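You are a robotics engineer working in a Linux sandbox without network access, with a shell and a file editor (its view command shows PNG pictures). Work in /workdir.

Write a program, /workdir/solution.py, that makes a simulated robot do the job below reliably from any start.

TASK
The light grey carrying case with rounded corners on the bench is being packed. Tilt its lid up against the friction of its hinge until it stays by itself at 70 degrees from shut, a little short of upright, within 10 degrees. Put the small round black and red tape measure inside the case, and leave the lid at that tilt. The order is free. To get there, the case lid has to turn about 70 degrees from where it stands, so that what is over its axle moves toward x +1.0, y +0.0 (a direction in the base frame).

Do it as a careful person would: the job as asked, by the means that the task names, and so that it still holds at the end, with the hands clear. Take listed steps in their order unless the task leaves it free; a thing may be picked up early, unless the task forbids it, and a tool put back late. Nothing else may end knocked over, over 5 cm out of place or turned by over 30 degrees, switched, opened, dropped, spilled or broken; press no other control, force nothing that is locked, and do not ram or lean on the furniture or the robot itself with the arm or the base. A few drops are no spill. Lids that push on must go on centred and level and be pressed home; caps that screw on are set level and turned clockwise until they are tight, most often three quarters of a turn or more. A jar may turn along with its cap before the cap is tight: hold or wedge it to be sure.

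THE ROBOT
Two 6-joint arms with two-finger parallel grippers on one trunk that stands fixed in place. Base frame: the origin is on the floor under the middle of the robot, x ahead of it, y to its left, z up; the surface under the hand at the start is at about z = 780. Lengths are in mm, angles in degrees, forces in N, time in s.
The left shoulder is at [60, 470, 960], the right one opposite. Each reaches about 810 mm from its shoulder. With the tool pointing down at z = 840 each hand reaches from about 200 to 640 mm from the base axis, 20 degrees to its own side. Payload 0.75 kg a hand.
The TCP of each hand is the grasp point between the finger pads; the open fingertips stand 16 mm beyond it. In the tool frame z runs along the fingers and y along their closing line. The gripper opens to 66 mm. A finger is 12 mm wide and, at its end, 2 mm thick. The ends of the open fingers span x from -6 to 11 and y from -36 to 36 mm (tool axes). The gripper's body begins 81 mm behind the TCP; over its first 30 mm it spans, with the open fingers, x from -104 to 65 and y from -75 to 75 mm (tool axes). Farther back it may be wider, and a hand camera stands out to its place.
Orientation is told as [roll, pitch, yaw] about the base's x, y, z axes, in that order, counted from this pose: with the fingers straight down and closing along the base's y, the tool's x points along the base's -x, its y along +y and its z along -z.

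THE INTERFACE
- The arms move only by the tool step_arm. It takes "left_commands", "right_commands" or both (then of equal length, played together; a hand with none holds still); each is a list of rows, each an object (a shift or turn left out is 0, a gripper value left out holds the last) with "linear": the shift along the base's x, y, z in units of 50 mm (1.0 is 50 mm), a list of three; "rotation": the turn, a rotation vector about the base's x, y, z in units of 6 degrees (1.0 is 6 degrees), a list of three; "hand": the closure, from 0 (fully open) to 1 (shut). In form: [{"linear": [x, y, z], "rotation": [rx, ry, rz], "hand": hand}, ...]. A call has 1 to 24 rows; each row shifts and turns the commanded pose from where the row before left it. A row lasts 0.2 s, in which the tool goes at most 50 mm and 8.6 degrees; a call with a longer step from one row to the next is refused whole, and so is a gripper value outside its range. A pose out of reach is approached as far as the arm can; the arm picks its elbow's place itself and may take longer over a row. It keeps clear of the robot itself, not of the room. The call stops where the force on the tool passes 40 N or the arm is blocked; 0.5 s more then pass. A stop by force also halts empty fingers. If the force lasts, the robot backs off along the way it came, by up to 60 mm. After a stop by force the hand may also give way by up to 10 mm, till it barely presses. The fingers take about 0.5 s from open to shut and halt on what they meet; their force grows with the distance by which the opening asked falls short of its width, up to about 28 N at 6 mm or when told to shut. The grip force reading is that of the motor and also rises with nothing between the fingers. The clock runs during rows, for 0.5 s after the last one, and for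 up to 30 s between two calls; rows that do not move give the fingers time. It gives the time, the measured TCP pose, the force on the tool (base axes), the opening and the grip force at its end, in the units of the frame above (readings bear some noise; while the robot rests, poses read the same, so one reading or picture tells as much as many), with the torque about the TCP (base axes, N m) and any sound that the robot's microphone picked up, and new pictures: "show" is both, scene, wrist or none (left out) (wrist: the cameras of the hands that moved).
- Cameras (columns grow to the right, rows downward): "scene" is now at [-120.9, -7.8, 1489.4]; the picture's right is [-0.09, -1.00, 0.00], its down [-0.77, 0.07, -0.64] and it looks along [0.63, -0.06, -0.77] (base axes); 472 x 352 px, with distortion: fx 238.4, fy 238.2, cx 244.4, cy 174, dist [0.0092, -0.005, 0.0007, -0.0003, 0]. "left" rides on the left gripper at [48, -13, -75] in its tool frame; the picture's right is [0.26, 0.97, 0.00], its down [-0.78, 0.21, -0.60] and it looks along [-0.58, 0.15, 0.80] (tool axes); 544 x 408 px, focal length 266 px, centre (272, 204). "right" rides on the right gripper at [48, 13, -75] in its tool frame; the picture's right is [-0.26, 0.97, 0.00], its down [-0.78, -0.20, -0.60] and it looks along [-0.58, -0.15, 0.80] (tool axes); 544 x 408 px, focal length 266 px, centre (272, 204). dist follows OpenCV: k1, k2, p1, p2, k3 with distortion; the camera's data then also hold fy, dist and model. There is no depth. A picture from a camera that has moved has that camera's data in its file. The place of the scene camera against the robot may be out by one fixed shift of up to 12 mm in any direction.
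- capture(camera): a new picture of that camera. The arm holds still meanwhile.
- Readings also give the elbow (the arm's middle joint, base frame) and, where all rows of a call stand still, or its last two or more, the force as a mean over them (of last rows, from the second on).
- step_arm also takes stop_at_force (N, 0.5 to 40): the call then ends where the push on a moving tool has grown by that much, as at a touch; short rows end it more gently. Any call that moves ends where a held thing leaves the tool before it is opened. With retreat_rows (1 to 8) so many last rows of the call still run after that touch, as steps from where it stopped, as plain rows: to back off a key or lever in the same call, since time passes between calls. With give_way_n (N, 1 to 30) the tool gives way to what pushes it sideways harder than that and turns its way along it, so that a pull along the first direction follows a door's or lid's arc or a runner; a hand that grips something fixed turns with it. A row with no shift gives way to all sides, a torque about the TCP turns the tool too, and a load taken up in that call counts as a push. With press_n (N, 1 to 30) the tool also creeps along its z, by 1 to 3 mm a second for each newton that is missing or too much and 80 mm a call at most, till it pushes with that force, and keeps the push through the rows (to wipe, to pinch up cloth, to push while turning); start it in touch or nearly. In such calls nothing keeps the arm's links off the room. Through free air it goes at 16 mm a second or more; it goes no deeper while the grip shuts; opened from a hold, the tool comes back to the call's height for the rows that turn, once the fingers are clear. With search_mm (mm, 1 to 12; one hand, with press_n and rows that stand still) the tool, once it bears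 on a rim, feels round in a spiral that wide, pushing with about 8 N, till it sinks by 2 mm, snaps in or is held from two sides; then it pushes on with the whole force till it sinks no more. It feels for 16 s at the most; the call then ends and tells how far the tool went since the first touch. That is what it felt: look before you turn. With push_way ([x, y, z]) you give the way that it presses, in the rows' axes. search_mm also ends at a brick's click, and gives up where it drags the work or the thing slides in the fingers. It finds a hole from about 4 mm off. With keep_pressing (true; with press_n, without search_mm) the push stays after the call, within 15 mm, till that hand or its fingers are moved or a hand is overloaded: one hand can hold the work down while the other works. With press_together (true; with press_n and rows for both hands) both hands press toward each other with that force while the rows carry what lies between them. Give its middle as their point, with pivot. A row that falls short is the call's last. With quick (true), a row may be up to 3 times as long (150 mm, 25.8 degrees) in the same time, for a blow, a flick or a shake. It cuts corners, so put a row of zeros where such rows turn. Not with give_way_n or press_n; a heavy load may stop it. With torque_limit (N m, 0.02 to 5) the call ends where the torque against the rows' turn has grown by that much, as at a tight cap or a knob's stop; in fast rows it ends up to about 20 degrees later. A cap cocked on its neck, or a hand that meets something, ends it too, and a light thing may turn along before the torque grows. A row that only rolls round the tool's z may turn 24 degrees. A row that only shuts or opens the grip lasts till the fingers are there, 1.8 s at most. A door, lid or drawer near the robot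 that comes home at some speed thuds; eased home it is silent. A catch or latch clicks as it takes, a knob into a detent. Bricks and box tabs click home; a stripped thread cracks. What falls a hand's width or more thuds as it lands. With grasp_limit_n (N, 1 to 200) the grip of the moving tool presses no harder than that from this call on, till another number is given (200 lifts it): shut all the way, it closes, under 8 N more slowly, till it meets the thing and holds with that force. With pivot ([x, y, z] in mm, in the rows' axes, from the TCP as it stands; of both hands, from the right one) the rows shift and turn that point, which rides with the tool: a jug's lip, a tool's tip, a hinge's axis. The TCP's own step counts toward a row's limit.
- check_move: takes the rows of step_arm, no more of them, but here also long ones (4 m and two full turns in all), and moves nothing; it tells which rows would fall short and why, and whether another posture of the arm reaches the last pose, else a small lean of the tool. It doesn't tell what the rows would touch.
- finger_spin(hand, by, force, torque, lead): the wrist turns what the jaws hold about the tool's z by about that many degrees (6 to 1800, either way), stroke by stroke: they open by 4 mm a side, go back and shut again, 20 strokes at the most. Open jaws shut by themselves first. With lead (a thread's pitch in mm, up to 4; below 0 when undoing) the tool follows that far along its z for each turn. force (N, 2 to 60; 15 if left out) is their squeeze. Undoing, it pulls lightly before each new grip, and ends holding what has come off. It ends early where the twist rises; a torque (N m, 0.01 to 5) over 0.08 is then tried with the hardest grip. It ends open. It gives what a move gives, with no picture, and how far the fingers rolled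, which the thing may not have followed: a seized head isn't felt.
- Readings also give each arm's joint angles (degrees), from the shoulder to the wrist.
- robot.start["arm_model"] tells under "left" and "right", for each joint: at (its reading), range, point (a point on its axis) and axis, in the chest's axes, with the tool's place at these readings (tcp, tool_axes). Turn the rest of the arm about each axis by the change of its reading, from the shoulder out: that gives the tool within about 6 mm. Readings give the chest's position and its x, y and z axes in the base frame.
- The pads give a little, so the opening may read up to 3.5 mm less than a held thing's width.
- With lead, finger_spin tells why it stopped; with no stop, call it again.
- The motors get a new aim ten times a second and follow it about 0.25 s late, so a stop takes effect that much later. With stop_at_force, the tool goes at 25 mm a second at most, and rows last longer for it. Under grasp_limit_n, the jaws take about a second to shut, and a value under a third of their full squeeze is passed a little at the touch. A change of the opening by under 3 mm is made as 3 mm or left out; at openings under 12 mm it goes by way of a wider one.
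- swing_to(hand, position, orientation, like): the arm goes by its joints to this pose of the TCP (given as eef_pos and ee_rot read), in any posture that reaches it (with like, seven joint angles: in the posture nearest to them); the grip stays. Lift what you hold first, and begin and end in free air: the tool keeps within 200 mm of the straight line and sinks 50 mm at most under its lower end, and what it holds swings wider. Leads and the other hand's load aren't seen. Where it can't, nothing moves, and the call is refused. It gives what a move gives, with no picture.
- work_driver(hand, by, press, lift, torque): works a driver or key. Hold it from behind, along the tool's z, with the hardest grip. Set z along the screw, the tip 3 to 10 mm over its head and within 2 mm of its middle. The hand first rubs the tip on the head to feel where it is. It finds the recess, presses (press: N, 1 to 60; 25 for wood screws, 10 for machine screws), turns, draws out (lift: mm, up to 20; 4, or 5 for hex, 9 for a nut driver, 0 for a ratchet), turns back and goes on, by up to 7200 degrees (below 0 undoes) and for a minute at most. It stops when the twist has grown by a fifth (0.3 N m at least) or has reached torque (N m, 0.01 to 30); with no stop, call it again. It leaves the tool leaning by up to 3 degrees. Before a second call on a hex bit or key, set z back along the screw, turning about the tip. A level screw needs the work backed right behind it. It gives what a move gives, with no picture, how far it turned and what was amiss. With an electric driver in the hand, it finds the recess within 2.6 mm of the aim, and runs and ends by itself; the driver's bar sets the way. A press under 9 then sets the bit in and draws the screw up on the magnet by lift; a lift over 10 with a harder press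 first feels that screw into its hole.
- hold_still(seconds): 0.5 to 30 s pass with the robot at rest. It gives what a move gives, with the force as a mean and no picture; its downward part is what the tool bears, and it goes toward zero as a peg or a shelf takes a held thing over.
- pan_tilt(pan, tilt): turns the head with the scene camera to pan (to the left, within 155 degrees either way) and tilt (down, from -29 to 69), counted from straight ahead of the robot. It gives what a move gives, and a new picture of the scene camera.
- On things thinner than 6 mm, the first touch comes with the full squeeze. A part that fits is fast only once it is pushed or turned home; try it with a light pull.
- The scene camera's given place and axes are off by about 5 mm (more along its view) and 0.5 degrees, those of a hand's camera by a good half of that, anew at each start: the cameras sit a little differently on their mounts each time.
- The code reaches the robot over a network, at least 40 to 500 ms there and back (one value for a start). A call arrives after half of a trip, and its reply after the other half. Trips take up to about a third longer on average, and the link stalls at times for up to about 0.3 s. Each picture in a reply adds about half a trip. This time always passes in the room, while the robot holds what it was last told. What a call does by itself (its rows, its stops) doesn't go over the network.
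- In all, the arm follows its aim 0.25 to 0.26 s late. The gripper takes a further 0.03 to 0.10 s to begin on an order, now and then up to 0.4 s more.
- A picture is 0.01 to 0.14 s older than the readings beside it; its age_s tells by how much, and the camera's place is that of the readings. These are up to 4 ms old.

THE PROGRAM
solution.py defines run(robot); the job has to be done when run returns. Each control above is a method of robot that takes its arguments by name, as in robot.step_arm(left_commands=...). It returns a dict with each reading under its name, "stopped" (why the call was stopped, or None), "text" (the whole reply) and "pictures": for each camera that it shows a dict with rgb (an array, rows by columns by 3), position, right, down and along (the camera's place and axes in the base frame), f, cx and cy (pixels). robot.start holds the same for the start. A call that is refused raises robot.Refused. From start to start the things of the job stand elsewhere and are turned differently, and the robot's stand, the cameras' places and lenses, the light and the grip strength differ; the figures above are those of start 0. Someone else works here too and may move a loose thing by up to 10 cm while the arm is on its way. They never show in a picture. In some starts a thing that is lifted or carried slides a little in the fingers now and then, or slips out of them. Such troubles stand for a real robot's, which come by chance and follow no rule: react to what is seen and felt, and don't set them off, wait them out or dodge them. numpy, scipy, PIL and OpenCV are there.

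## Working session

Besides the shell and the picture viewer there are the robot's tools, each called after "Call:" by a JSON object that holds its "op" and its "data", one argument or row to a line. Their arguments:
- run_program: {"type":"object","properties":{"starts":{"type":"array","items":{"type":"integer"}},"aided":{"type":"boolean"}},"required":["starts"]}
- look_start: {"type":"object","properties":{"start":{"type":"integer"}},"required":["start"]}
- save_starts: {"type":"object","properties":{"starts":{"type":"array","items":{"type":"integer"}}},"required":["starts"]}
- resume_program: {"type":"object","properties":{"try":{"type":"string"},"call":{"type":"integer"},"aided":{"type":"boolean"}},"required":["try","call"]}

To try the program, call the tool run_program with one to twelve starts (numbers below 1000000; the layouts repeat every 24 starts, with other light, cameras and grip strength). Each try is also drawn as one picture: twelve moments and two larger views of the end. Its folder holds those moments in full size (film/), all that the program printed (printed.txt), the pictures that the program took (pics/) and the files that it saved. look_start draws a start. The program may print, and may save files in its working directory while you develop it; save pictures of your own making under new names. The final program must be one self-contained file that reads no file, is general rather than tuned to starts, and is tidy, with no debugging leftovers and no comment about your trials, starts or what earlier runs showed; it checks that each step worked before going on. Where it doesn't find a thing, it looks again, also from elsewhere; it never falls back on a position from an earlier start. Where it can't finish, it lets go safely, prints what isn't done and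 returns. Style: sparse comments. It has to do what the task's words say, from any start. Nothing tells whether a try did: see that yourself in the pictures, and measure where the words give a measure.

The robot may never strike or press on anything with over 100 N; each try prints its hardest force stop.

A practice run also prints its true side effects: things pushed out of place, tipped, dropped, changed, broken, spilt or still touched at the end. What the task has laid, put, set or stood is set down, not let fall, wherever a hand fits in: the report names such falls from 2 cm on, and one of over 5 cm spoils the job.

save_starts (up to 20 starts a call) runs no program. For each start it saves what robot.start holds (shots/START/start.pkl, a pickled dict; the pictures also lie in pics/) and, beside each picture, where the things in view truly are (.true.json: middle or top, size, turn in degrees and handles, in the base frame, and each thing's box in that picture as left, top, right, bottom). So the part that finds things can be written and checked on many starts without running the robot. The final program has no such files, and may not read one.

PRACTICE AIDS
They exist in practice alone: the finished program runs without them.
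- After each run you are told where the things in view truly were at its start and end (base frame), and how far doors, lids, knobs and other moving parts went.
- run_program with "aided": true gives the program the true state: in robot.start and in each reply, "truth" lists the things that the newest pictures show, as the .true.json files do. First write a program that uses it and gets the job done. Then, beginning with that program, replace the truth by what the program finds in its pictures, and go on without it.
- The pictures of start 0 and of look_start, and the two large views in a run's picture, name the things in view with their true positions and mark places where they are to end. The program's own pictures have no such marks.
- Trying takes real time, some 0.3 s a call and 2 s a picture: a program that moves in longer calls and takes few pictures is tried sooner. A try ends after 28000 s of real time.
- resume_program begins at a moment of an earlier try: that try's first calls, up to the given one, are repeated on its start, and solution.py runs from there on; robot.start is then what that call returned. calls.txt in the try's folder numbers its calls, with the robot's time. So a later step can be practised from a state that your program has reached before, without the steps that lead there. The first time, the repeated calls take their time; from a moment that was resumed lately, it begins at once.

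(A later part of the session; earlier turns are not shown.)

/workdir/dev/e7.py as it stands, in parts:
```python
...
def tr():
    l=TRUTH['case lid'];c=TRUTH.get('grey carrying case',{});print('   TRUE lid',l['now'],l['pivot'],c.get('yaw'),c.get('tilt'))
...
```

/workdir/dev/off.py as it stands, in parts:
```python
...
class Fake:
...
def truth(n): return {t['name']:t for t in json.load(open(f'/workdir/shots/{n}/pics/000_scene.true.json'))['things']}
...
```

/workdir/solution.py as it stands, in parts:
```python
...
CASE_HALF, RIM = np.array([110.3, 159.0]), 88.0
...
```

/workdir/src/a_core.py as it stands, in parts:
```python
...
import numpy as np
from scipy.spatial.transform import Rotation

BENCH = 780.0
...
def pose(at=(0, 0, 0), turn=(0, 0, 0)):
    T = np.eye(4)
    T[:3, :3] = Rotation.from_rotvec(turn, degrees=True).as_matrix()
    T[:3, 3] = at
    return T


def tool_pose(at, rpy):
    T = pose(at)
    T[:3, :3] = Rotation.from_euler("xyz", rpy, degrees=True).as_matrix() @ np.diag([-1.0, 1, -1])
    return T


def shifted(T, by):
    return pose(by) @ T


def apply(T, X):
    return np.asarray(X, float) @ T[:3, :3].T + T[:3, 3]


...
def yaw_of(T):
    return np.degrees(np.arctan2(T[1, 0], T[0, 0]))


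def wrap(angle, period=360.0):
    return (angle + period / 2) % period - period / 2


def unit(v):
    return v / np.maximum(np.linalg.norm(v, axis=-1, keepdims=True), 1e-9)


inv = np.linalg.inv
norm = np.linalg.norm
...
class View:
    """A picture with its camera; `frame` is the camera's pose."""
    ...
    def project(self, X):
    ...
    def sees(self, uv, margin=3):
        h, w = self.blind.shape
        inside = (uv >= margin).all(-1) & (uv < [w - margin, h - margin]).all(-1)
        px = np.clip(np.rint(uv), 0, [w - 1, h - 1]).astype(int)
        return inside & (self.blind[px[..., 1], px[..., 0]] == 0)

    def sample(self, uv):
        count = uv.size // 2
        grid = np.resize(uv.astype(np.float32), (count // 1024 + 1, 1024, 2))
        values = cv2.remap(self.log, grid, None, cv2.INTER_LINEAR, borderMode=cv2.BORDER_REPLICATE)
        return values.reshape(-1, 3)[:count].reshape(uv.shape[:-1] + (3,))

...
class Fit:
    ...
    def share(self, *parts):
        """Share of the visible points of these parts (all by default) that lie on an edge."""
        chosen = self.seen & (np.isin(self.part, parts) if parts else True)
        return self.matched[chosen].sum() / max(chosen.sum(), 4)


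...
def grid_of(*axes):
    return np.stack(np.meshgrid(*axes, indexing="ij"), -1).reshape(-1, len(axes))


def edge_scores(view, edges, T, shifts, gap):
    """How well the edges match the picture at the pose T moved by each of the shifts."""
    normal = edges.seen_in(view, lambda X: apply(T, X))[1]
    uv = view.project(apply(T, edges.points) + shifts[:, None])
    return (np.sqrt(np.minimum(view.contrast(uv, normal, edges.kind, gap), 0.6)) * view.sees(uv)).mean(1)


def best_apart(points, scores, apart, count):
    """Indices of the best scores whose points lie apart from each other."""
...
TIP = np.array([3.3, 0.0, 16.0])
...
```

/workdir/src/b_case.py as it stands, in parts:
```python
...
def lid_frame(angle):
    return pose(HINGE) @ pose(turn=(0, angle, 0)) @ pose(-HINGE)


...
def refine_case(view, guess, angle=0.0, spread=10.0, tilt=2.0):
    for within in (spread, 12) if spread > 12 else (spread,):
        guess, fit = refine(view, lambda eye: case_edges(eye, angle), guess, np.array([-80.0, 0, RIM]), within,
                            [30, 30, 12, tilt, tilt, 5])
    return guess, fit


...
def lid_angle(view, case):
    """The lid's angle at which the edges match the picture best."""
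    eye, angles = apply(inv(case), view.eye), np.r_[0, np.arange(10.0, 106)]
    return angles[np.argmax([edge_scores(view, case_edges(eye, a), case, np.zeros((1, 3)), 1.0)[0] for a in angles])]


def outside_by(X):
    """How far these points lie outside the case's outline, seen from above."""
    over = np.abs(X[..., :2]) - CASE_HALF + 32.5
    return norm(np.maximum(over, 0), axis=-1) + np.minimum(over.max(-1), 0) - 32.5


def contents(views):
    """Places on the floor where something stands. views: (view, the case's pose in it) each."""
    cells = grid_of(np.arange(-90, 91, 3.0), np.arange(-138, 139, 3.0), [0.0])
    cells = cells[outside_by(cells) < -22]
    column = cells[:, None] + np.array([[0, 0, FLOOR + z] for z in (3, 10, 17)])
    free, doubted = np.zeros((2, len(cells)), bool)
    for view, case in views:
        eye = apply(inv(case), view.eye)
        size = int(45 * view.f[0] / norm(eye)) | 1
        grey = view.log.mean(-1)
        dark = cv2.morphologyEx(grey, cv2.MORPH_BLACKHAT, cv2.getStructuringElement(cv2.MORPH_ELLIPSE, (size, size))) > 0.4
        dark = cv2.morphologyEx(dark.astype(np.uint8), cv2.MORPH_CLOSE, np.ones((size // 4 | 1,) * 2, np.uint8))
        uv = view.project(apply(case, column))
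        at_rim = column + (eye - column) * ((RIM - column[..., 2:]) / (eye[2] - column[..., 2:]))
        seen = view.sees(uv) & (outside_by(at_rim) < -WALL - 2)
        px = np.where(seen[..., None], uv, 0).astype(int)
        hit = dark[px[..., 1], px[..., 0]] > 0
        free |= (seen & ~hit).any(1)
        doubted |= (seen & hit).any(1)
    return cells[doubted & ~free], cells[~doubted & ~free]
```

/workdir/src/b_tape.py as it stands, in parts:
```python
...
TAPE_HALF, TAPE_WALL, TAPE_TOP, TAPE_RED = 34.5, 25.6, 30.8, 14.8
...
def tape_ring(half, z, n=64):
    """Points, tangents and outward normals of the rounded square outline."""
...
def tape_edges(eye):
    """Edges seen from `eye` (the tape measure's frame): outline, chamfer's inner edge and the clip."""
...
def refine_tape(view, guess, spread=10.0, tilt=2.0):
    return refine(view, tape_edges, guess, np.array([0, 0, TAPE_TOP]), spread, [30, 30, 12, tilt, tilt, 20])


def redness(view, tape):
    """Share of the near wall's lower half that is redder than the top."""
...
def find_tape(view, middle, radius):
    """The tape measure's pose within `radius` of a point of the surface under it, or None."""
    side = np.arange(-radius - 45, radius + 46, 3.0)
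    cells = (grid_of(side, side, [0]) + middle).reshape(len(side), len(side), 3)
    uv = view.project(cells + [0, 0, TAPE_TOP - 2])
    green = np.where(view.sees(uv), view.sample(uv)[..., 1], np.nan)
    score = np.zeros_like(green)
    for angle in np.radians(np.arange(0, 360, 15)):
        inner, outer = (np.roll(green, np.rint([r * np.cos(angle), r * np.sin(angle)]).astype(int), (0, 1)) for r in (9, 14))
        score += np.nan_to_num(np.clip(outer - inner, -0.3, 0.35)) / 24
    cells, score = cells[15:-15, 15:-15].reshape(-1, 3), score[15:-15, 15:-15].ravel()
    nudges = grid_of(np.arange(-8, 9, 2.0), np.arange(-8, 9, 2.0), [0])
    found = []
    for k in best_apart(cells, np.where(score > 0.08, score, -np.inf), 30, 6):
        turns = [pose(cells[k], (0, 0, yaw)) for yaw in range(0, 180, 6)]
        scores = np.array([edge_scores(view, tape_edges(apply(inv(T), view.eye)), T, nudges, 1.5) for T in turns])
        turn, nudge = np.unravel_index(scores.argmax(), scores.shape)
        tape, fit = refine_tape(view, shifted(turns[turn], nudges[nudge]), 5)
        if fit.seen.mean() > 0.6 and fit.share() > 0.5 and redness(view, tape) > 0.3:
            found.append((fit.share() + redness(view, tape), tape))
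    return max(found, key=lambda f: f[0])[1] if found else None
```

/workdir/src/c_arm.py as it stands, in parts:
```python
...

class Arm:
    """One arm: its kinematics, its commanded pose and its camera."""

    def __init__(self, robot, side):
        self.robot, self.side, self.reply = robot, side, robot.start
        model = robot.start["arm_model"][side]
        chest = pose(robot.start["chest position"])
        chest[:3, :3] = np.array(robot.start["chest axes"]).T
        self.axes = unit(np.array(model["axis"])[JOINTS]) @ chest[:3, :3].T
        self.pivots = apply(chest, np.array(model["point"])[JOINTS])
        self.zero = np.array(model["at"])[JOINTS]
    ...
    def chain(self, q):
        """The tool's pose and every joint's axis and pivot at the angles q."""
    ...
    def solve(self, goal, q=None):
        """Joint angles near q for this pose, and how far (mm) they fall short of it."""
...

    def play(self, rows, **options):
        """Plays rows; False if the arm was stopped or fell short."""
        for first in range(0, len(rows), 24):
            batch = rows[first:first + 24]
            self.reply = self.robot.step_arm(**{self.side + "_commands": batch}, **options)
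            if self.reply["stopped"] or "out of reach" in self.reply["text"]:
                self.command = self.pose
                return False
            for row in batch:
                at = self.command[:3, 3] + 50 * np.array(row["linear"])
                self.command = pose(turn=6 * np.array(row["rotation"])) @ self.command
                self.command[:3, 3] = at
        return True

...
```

View /workdir/dev/m0.png

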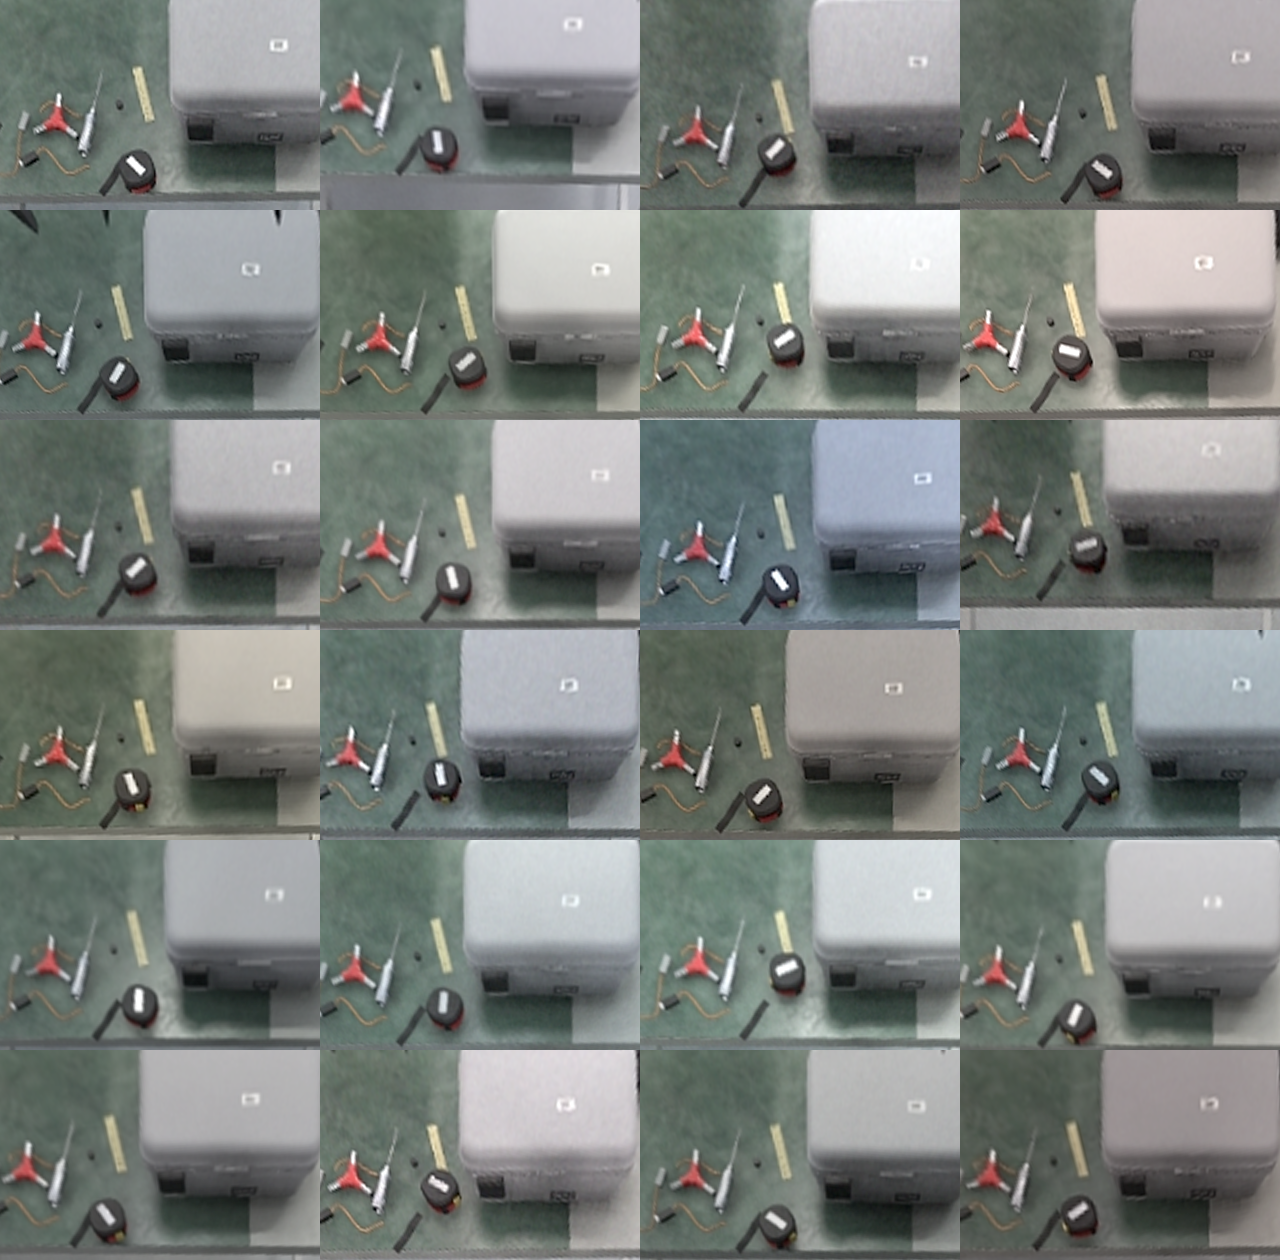

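```bash
cd /workdir; python3 - <<'E'
import re
s=open('src/b_tape.py').read()
old=s[s.index("    score = np.zeros_like(green)"):s.index("    cells, score = cells[15")]
new='''    score = np.zeros_like(green)
    for angle in np.radians(np.arange(0, 360, 15)):
        inner, outer = (np.roll(green, np.rint([r * np.cos(angle), r * np.sin(angle)]).astype(int), (0, 1)) for r in (9, 14))
        score += np.nan_to_num(np.clip(outer - inner, -0.3, 0.35) + 0.25 * np.clip(green - inner, 0, 0.8)) / 24
'''
s=s.replace(old,new)
open('src/b_tape.py','w').write(s)
s=open('src/b_case.py').read()
s=s.replace("size // 4 | 1","size // 2 | 1")
open('src/b_case.py','w').write(s)
E
cat > dev/t19.py <<'E'
exec(open('/workdir/dev/off.py').read())
import time
for n in range(40):
    v=View(Fake(n).start['pictures']['scene']);t=time.time();T=find_tape(v,np.array([380,100,BENCH]),280);tr=truth(n)['tape measure']
    if T is None:
        T=pose(tr['centre'][:2]+[780],(0,0,tr['yaw']));T,fit=refine_tape(v,T,15);print(n,'NONE',fit.share(),redness(v,T));continue
    fit=refine_tape(v,T,3)[1];t=time.time()-t
    c=truth(n)['case lid']['pivot'];C,cf=refine_case(v,pose((c[0]-111,c[1],780)),0,12,.7)
    print(n,T[:3,3]-[*tr['centre'][:2],780],'yaw %.0f share %.2f red %.2f t %.1f'%(wrap(yaw_of(T)-tr['yaw'],180),fit.share(),redness(v,T),t),lid_angle(v,C))
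E
python3 dev/t19.py
```

```text
0 [13.9  2.4  1.2] yaw 0 share 0.78 red 0.70 t 0.7 0.0
1 NONE 0.8205128205128205 0.8214285714285714
2 [-14.6   2.4   6.2] yaw 3 share 0.76 red 0.70 t 0.6 10.0
3 [-1.9 -1.5  0.5] yaw -1 share 0.81 red 0.65 t 0.7 0.0
4 [-0.9 -2.3 -1.3] yaw 1 share 0.77 red 0.75 t 0.7 0.0
5 [-2.9 -1.   0.5] yaw 3 share 0.75 red 0.87 t 0.7 0.0
6 [1.7 2.7 2.2] yaw 6 share 0.78 red 0.65 t 0.7 10.0
7 [ 0.3 11.3  2.1] yaw 1 share 0.84 red 0.81 t 0.7 0.0
8 [11.   5.4  0.5] yaw 2 share 0.76 red 0.78 t 0.8 0.0
9 [ 0.4 -0.3  0.7] yaw 3 share 0.84 red 0.65 t 0.8 0.0
10 [-6.1 -0.7  4.3] yaw 1 share 0.76 red 0.73 t 0.8 0.0
11 [-9.4 -2.3  6.2] yaw -0 share 0.76 red 0.62 t 0.7 10.0
12 [ 3.3 -1.   5.2] yaw 1 share 0.85 red 0.65 t 0.6 0.0
13 [-0.7  7.1  4.5] yaw 2 share 0.84 red 0.50 t 0.7 0.0
14 [ 0.6 -0.9 -1.5] yaw 1 share 0.79 red 0.78 t 0.7 0.0
15 [ 1.8 -5.   1.8] yaw -1 share 0.87 red 0.61 t 0.7 0.0
16 [ 7.5 13.9 -2.3] yaw -0 share 0.75 red 0.63 t 0.8 0.0
17 [-5.1 -0.8 -2.1] yaw 1 share 0.80 red 0.78 t 0.6 0.0
18 [ 7.3 -0.8 -1. ] yaw 12 share 0.64 red 0.61 t 0.7 0.0
19 [-13.7  -5.6   3.8] yaw 0 share 0.80 red 0.58 t 0.6 0.0
20 [11.4 11.8  1.3] yaw 2 share 0.68 red 0.73 t 0.7 0.0
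21 [-1.1  5.2  1.9] yaw 1 share 0.85 red 0.65 t 0.7 0.0
22 [-3.7  7.2  3.5] yaw -1 share 0.80 red 0.58 t 0.7 0.0
23 [5.4 5.7 0.1] yaw 3 share 0.72 red 0.77 t 0.7 0.0
24 [-7.5 -6.9  1.5] yaw 1 share 0.79 red 0.64 t 0.7 10.0
25 [-5.8  0.8 -0. ] yaw 2 share 0.79 red 0.70 t 0.6 0.0
26 [6.9 6.5 4.6] yaw -1 share 0.89 red 0.87 t 0.7 0.0
27 [-3.4  1.  -4.7] yaw -0 share 0.72 red 0.61 t 0.6 0.0
28 [-4.1 -8.7  2.6] yaw -2 share 0.72 red 0.70 t 0.6 0.0
29 [ 7.8 -7.9 -1.1] yaw 1 share 0.70 red 0.83 t 0.7 0.0
30 [ 12.9 -11.6   2. ] yaw 7 share 0.76 red 0.57 t 0.7 10.0
31 [14.1  1.8 -0.3] yaw 10 share 0.80 red 0.57 t 0.6 0.0
32 [-8.9 -5.7  6.5] yaw -5 share 0.70 red 0.59 t 0.7 11.0
33 [ 8.8 -1.7  1.7] yaw 2 share 0.81 red 0.80 t 0.8 0.0
34 [-6.6  1.2  4.7] yaw 6 share 0.82 red 0.36 t 0.7 0.0
35 [24.7  6.2 -1.4] yaw -3 share 0.68 red 0.78 t 0.7 0.0
36 [ 0.  -9.9  3.4] yaw -1 share 0.82 red 0.71 t 0.7 0.0
37 [ -0.2 -10.    0.7] yaw -0 share 0.82 red 0.63 t 0.7 0.0
38 [-2.   1.6 -1.6] yaw 1 share 0.81 red 0.57 t 0.7 0.0
39 [ 2.8 -8.7  2.3] yaw -0 share 0.80 red 0.74 t 0.7 0.0
```

```bash
cd /workdir; cat > dev/t20.py <<'E'
exec(open('/workdir/dev/off.py').read())
v=View(Fake(1).start['pictures']['scene']);middle=np.array([380,100,BENCH]);radius=280
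side = np.arange(-radius - 45, radius + 46, 3.0)
cells = (grid_of(side, side, [0]) + middle).reshape(len(side), len(side), 3)
uv = v.project(cells + [0, 0, TAPE_TOP - 2])
green = np.where(v.sees(uv), v.sample(uv)[..., 1], np.nan)
score = np.zeros_like(green)
for angle in np.radians(np.arange(0, 360, 15)):
    inner, outer = (np.roll(green, np.rint([r * np.cos(angle), r * np.sin(angle)]).astype(int), (0, 1)) for r in (9, 14))
    score += np.nan_to_num(np.clip(outer - inner, -0.3, 0.35) + 0.25 * np.clip(green - inner, 0, 0.8)) / 24
cells, score = cells[15:-15, 15:-15].reshape(-1, 3), score[15:-15, 15:-15].ravel()
for k in best_apart(cells, score, 30, 10): print(cells[k],score[k].round(2))
print(truth(1)['tape measure'])
E
python3 dev/t20.py
```

```text
[385. 177. 780.] 0.38
[469. 327. 780.] 0.32
[472.  72. 780.] 0.3
[436.  63. 780.] 0.3
[400. -54. 780.] 0.23
[469. 378. 780.] 0.23
[367. 216. 780.] 0.22
[340. 189. 780.] 0.21
[433. 294. 780.] 0.2
[355. 144. 780.] 0.2
{'name': 'tape measure', 'centre': [392.0, 182.0, 795.0], 'size': [68.0, 66.0, 31.0], 'yaw': 168.0, 'tilt': 0, 'foot_top_z': [780.0, 811.0], 'box': [188, 187, 205, 204]}
```

```bash
cd /workdir; cat >> dev/t20.py <<'E'
k=score.argmax();nudges = grid_of(np.arange(-8, 9, 2.0), np.arange(-8, 9, 2.0), [0])
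turns = [pose(cells[k], (0, 0, yaw)) for yaw in range(0, 180, 6)]
scores = np.array([edge_scores(v, tape_edges(apply(inv(T), v.eye)), T, nudges, 1.5) for T in turns]);print(scores.max(1).round(2).tolist())
turn, nudge = np.unravel_index(scores.argmax(), scores.shape);print(turn*6,nudges[nudge])
for sp in (3,5,8):
    tape, fit = refine_tape(v, shifted(turns[turn], nudges[nudge]), sp);print(tape[:3,3],yaw_of(tape),fit.share(),redness(v,tape),fit.seen.mean())
E
python3 dev/t20.py | tail -5
```

```text
[0.63, 0.64, 0.63, 0.64, 0.64, 0.64, 0.63, 0.62, 0.62, 0.61, 0.6, 0.6, 0.61, 0.61, 0.6, 0.6, 0.6, 0.59, 0.59, 0.59, 0.58, 0.59, 0.59, 0.6, 0.61, 0.61, 0.62, 0.63, 0.63, 0.62]
18 [-8. -2.  0.]
[376.9 175.4 781.2] 7.872116784182027 0.6810344827586207 0.0 1.0
[376.1 174.8 782.1] 19.302387533031652 0.6410256410256411 0.0 1.0
[376.8 175.1 781. ] 17.99267678613855 0.635593220338983 0.0 1.0
```

```bash
cd /workdir; python3 - <<'E'
s=open('src/b_tape.py').read()
old=s[s.index("    for k in best_apart(cells, np.where"):s.index("    return max(found")]
new='''    for k in best_apart(cells, np.where(score > 0.08, score, -np.inf), 30, 6):
        turns = [pose(cells[k], (0, 0, yaw)) for yaw in range(0, 180, 6)]
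        scores = np.array([edge_scores(view, tape_edges(apply(inv(T), view.eye)), T, nudges, 1.5) for T in turns])
        for n in best_apart(nudges, scores.max(0), 9, 3):
            tape, fit = refine_tape(view, shifted(turns[scores[:, n].argmax()], nudges[n]), 5)
            if fit.seen.mean() > 0.6 and fit.share() > 0.55 and redness(view, tape) > 0.3:
                found.append((fit.share() + 0.3 * redness(view, tape), tape))
'''
s=s.replace(old,new)
open('src/b_tape.py','w').write(s)
s=open('src/b_case.py').read()
s=s.replace("np.r_[0, np.arange(10.0, 106)]","np.r_[0, np.arange(22.0, 108)]")
open('src/b_case.py','w').write(s)
E
python3 dev/t19.py | awk '{printf "%s | ", $0; if (NR%2==0) print ""}'
```

```text
0 [13.9  2.4  1.2] yaw 0 share 0.78 red 0.70 t 1.1 0.0 | 1 [ 2.  -1.9  3.3] yaw -1 share 0.75 red 0.79 t 1.0 0.0 | 
2 [-14.3   2.4   5.7] yaw 4 share 0.77 red 0.70 t 1.2 0.0 | 3 [-1.9 -1.5  0.5] yaw -1 share 0.81 red 0.65 t 1.2 0.0 | 
4 [-1.3 -2.4 -1. ] yaw 1 share 0.78 red 0.75 t 1.2 0.0 | 5 [-2.9 -1.   0.5] yaw 3 share 0.75 red 0.87 t 1.0 0.0 | 
6 [0.4 3.3 3.1] yaw -4 share 0.76 red 0.65 t 1.1 0.0 | 7 [ 0.3 11.3  2.1] yaw 1 share 0.84 red 0.81 t 1.2 0.0 | 
8 [10.8  5.9  0.9] yaw -6 share 0.74 red 0.82 t 1.1 0.0 | 9 [ 0.4 -0.3  0.7] yaw 3 share 0.84 red 0.65 t 1.2 0.0 | 
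10 [-4.7 -0.   3. ] yaw -0 share 0.83 red 0.73 t 1.1 0.0 | 11 [-9.4 -2.3  6.2] yaw -0 share 0.76 red 0.62 t 1.1 0.0 | 
12 [ 3.3 -1.   5.2] yaw 1 share 0.85 red 0.65 t 1.1 0.0 | 13 [-0.7  7.1  4.5] yaw 2 share 0.84 red 0.50 t 1.2 0.0 | 
14 [ 0.6 -0.9 -1.5] yaw 1 share 0.79 red 0.78 t 1.1 0.0 | 15 [ 2.  -4.6  1.9] yaw -1 share 0.88 red 0.65 t 1.1 0.0 | 
16 [ 7.5 13.9 -2.3] yaw -0 share 0.75 red 0.63 t 1.2 0.0 | 17 [-5.1 -0.8 -2.1] yaw 1 share 0.80 red 0.78 t 1.3 0.0 | 
18 [ 8.2  0.3 -1. ] yaw -25 share 0.69 red 0.57 t 1.2 0.0 | 19 [-13.1  -5.2   2.6] yaw -1 share 0.80 red 0.62 t 1.2 0.0 | 
20 [11.4 11.8  1.3] yaw 2 share 0.68 red 0.73 t 1.2 0.0 | 21 [-0.9  5.3  1.7] yaw -0 share 0.85 red 0.65 t 1.1 0.0 | 
22 [-4.2  7.   4.2] yaw 0 share 0.80 red 0.61 t 1.2 0.0 | 23 [4.1 5.6 1.7] yaw -1 share 0.72 red 0.77 t 1.1 0.0 | 
24 [-7.5 -6.9  1.5] yaw 1 share 0.79 red 0.64 t 1.1 0.0 | 25 [-5.8  0.8 -0. ] yaw 2 share 0.79 red 0.70 t 1.1 0.0 | 
26 [6.9 6.5 4.6] yaw -1 share 0.89 red 0.87 t 1.3 0.0 | 27 [-13.6  -4.4   3.9] yaw 0 share 0.74 red 0.52 t 1.3 0.0 | 
28 [-4.1 -8.7  2.6] yaw -2 share 0.72 red 0.70 t 1.2 0.0 | 29 [ 7.8 -7.9 -1.1] yaw 1 share 0.70 red 0.83 t 1.2 0.0 | 
30 [ 12.9 -11.6   2. ] yaw 7 share 0.76 red 0.57 t 1.3 0.0 | 31 [14.1  1.8 -0.3] yaw 10 share 0.80 red 0.57 t 1.3 0.0 | 
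32 [-7.9 -5.8  5.7] yaw -2 share 0.73 red 0.57 t 1.3 0.0 | 33 [ 8.8 -1.7  1.7] yaw 2 share 0.81 red 0.80 t 1.3 0.0 | 
34 [-6.6  1.2  4.7] yaw 6 share 0.82 red 0.36 t 1.4 0.0 | 35 [24.7  6.2 -1.4] yaw -3 share 0.68 red 0.78 t 1.4 0.0 | 
36 [ -0.7 -10.2   4.2] yaw 1 share 0.83 red 0.67 t 1.4 0.0 | 37 [ -1.3 -10.3   2.3] yaw -1 share 0.83 red 0.63 t 1.3 0.0 | 
38 [-2.   1.6 -1.6] yaw 1 share 0.81 red 0.57 t 1.4 0.0 | 39 [ 2.8 -8.7  2.3] yaw -0 share 0.80 red 0.74 t 1.3 0.0 | 
```

```bash
cd /workdir; cat > src/d_plan.py <<'E'
# ---------------------------------------------------------------- room for the hand in and round the case

FINGER = np.concatenate([np.linspace((-1.5, 36, 16), (-26, 65, -53), 6), np.linspace((8, 36, 16), (24, 66, -58), 6)])
PALM = np.array([(-26, 75, -81), (26, 75, -81), (65, 30, -81), (-65, 25, -81), (-104, 25, -81), (-104, 25, -150)])
HAND = np.concatenate([FINGER, PALM, FINGER * [1, -1, 1], PALM * [1, -1, 1]])
TAPE = np.concatenate([tape_ring(TAPE_HALF - 1.5, 0, 16)[0], tape_ring(TAPE_HALF, TAPE_WALL, 16)[0]])
CONTENTS_TOP = FLOOR + 36
BACK_OUT = 9.0


def gap(beside, above):
    return np.hypot(np.maximum(beside, 0), np.maximum(above, 0)) + np.minimum(np.maximum(beside, above), 0)


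def room(X, angle):
    """Distance of these points (the case's frame) from the walls and the lid."""
    out, in_lid = outside_by(X), apply(inv(lid_frame(angle)), X)
    thickness = np.interp(X[..., 2], [FLOOR, RIM], [20, WALL + 1])
    return np.minimum(gap(np.maximum(out, -thickness - out), X[..., 2] - RIM),
                      gap(outside_by(in_lid), np.abs(in_lid[..., 2] - 106) - 18))


def hover_over(down, share=1.0):
    """The tool's pose (the case's frame) this share of the way from `down` to clear over the rim."""
    return shifted(down, share * np.array([-8, 0, RIM + 16])) @ pose(TIP, (0, -7 * share, 0)) @ pose(-TIP)


def best_place(arm, case, angle, taken, held):
    """The tool's pose (the case's frame) that sets the held tape measure down with the most room, and that room."""
    spots = grid_of(np.arange(-54, 55, 3.0), np.arange(-102, 103, 3.0), [FLOOR])
    things = cKDTree(np.r_[taken[:, :2], [[999, 999]]])
    spots = spots[things.query(spots[:, :2])[0] > TAPE_HALF + 4]
    best = None, -np.inf, 0.0
    for roll, pitch, yaw in grid_of((-6, -3, 0, 3), np.arange(-20, 1, 4), np.arange(-60, 21, 10)):
        tool = tool_pose((0, 0, 0), (roll, pitch, yaw))
        tape = apply(tool @ held, TAPE)
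        tool = shifted(tool, -np.r_[tape.mean(0)[:2], tape[:, 2].min()])
        stretch = np.maximum(*(arm.stretch(case @ T, spots @ case[:3, :3].T) for T in (tool, hover_over(tool))))
        near = stretch < LONGEST
        if not near.any():
            continue
        backed = shifted(tool, BACK_OUT * unit(tool[:3, 0] * [1, 1, 0]))
        X = spots[near, None] + np.concatenate([apply(tool @ held, TAPE), apply(tool, HAND), apply(backed, HAND)])
        low = X[0, :, 2] < CONTENTS_TOP + 10
        clear = np.minimum(room(X, angle).min(1), gap(things.query(X[:, low, :2])[0], X[:, low, 2] - CONTENTS_TOP).min(1))
        tilt = np.degrees(np.arccos(min(abs((tool @ held)[2, 2]), 1)))
        score = np.minimum(clear, 12 + 0.3 * (clear - 12)) - 0.2 * np.maximum(stretch[near] - EASY, 0) - 0.15 * tilt
        k = score.argmax()
        if score[k] > best[1]:
            best = shifted(tool, spots[near][k]), score[k], clear[k]
    return best[0], best[2]


E
python3 - <<'E'
s=open('/workdir/src/a_core.py').read()
s=s.replace("from scipy.spatial.transform import Rotation","from scipy.spatial import cKDTree\nfrom scipy.spatial.transform import Rotation")
open('/workdir/src/a_core.py','w').write(s)
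s=open('/workdir/src/c_arm.py').read()
s=s.replace('''

class Arm:''','''WRIST = np.array([0, 0, -199.7])
EASY, LONGEST = 575.0, 594.0  # from the shoulder to the wrist


class Arm:''')
s=s.replace('''    def play(self, rows''','''    def stretch(self, goal, shifts=0.0):
        """Distance from the shoulder to the wrist at this pose."""
        wrist = apply(goal, WRIST) + shifts - self.pivots[0]
        return norm(wrist + self.pivots[0] - self.pivots[1], axis=-1)

    def play(self, rows''')
open('/workdir/src/c_arm.py','w').write(s)
E
cat > dev/t21.py <<'E'
exec(open('/workdir/dev/off.py').read())
import time
a=Arm(Fake(0),'left');print(a.pivots,a.axes,a.limits)
for q0 in(0,50): print(a.chain(np.array([q0,20,60,0,50,0.]))[2][:2])
mot=np.array([[31,60],[0,-10],[-31,-80.]]);cells=grid_of(np.arange(-90,91,3.),np.arange(-138,139,3.),[0]);taken=cells[norm(cells[:,None,:2]-mot,axis=-1).min(1)<16]
for lean in (0,-10):
  held=inv(tool_pose((-13,0,10),(0,lean,0))@pose(-TIP))
  for c in ((503,-82),(503,-32),(553,-32)):
    t=time.time();C=pose((*c,773));G,cl=best_place(a,C,70,taken,held);H=hover_over(G)
    print(lean,c,(G@held)[:3,3],Rotation.from_matrix(G[:3,:3]@np.diag([-1,1,-1])).as_euler('xyz',degrees=True),round(cl,1),a.stretch(C@G).round(),a.stretch(C@H).round(),a.solve(C@G)[0],'hover room',room(apply(H,HAND),70).min().round(1),room(apply(H@held,TAPE),70).min().round(1),round(time.time()-t,1))
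E
python3 dev/t21.py
```

```text
[[  60.1  469.8  911.9]
 [  60.1  469.8  960. ]
 [  26.8  469.7 1264. ]
 [ 210.3  470.  1343.6]
 [ 302.   470.2 1383.4]
 [ 301.4  470.2 1278.7]] [[ 0.   0.  -1. ]
 [-0.   1.   0. ]
 [-0.   1.   0. ]
 [-0.9 -0.  -0.4]
 [-0.   1.  -0. ]
 [ 0.   0.   1. ]] [[-175.  175.]
 [-104.   70.]
 [   2.  178.]
 [-175.  175.]
 [-105.  126.]
 [-175.  175.]]
[[ 60.1 469.8 911.9]
 [ 60.1 469.8 960. ]]
[[ 60.1 469.8 911.9]
 [ 60.1 469.8 960. ]]
0 (503, -82) [-27.4  58.7  13.9] [ -6. -12.   0.] 12.5 593.0 589.0 [52.5 62.8 34.9 -6.1 70.4 53.3] hover room 30.5 41.0 1.6
0 (503, -32) [-35.1  52.7  10.4] [-6. -4.  0.] 17.4 574.0 569.0 [48.  55.7 48.5  1.2 68.8 47.4] hover room 19.3 34.3 3.2
0 (553, -32) [-27.4  58.7  13.9] [ -6. -12.   0.] 12.5 588.0 581.0 [45.7 60.6 39.2 -4.6 67.6 46.3] hover room 30.5 41.0 1.6
-10 (503, -82) [-25.7  58.7  11.2] [ -6. -16.  -0.] 10.5 585.0 581.0 [ 53.5  60.   41.2 -10.   64.6  55.8] hover room 35.6 42.0 1.3
-10 (503, -32) [-33.4  53.3   8.2] [-3. -8. -0.] 15.3 574.0 570.0 [49.7 55.8 48.5 -4.4 68.3 50.8] hover room 28.7 36.1 2.6
-10 (553, -32) [-29.6  55.7   9.7] [ -6. -12.   0.] 13.1 589.0 582.0 [45.9 61.3 38.1 -4.7 68.  46.5] hover room 31.8 38.9 1.7
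```

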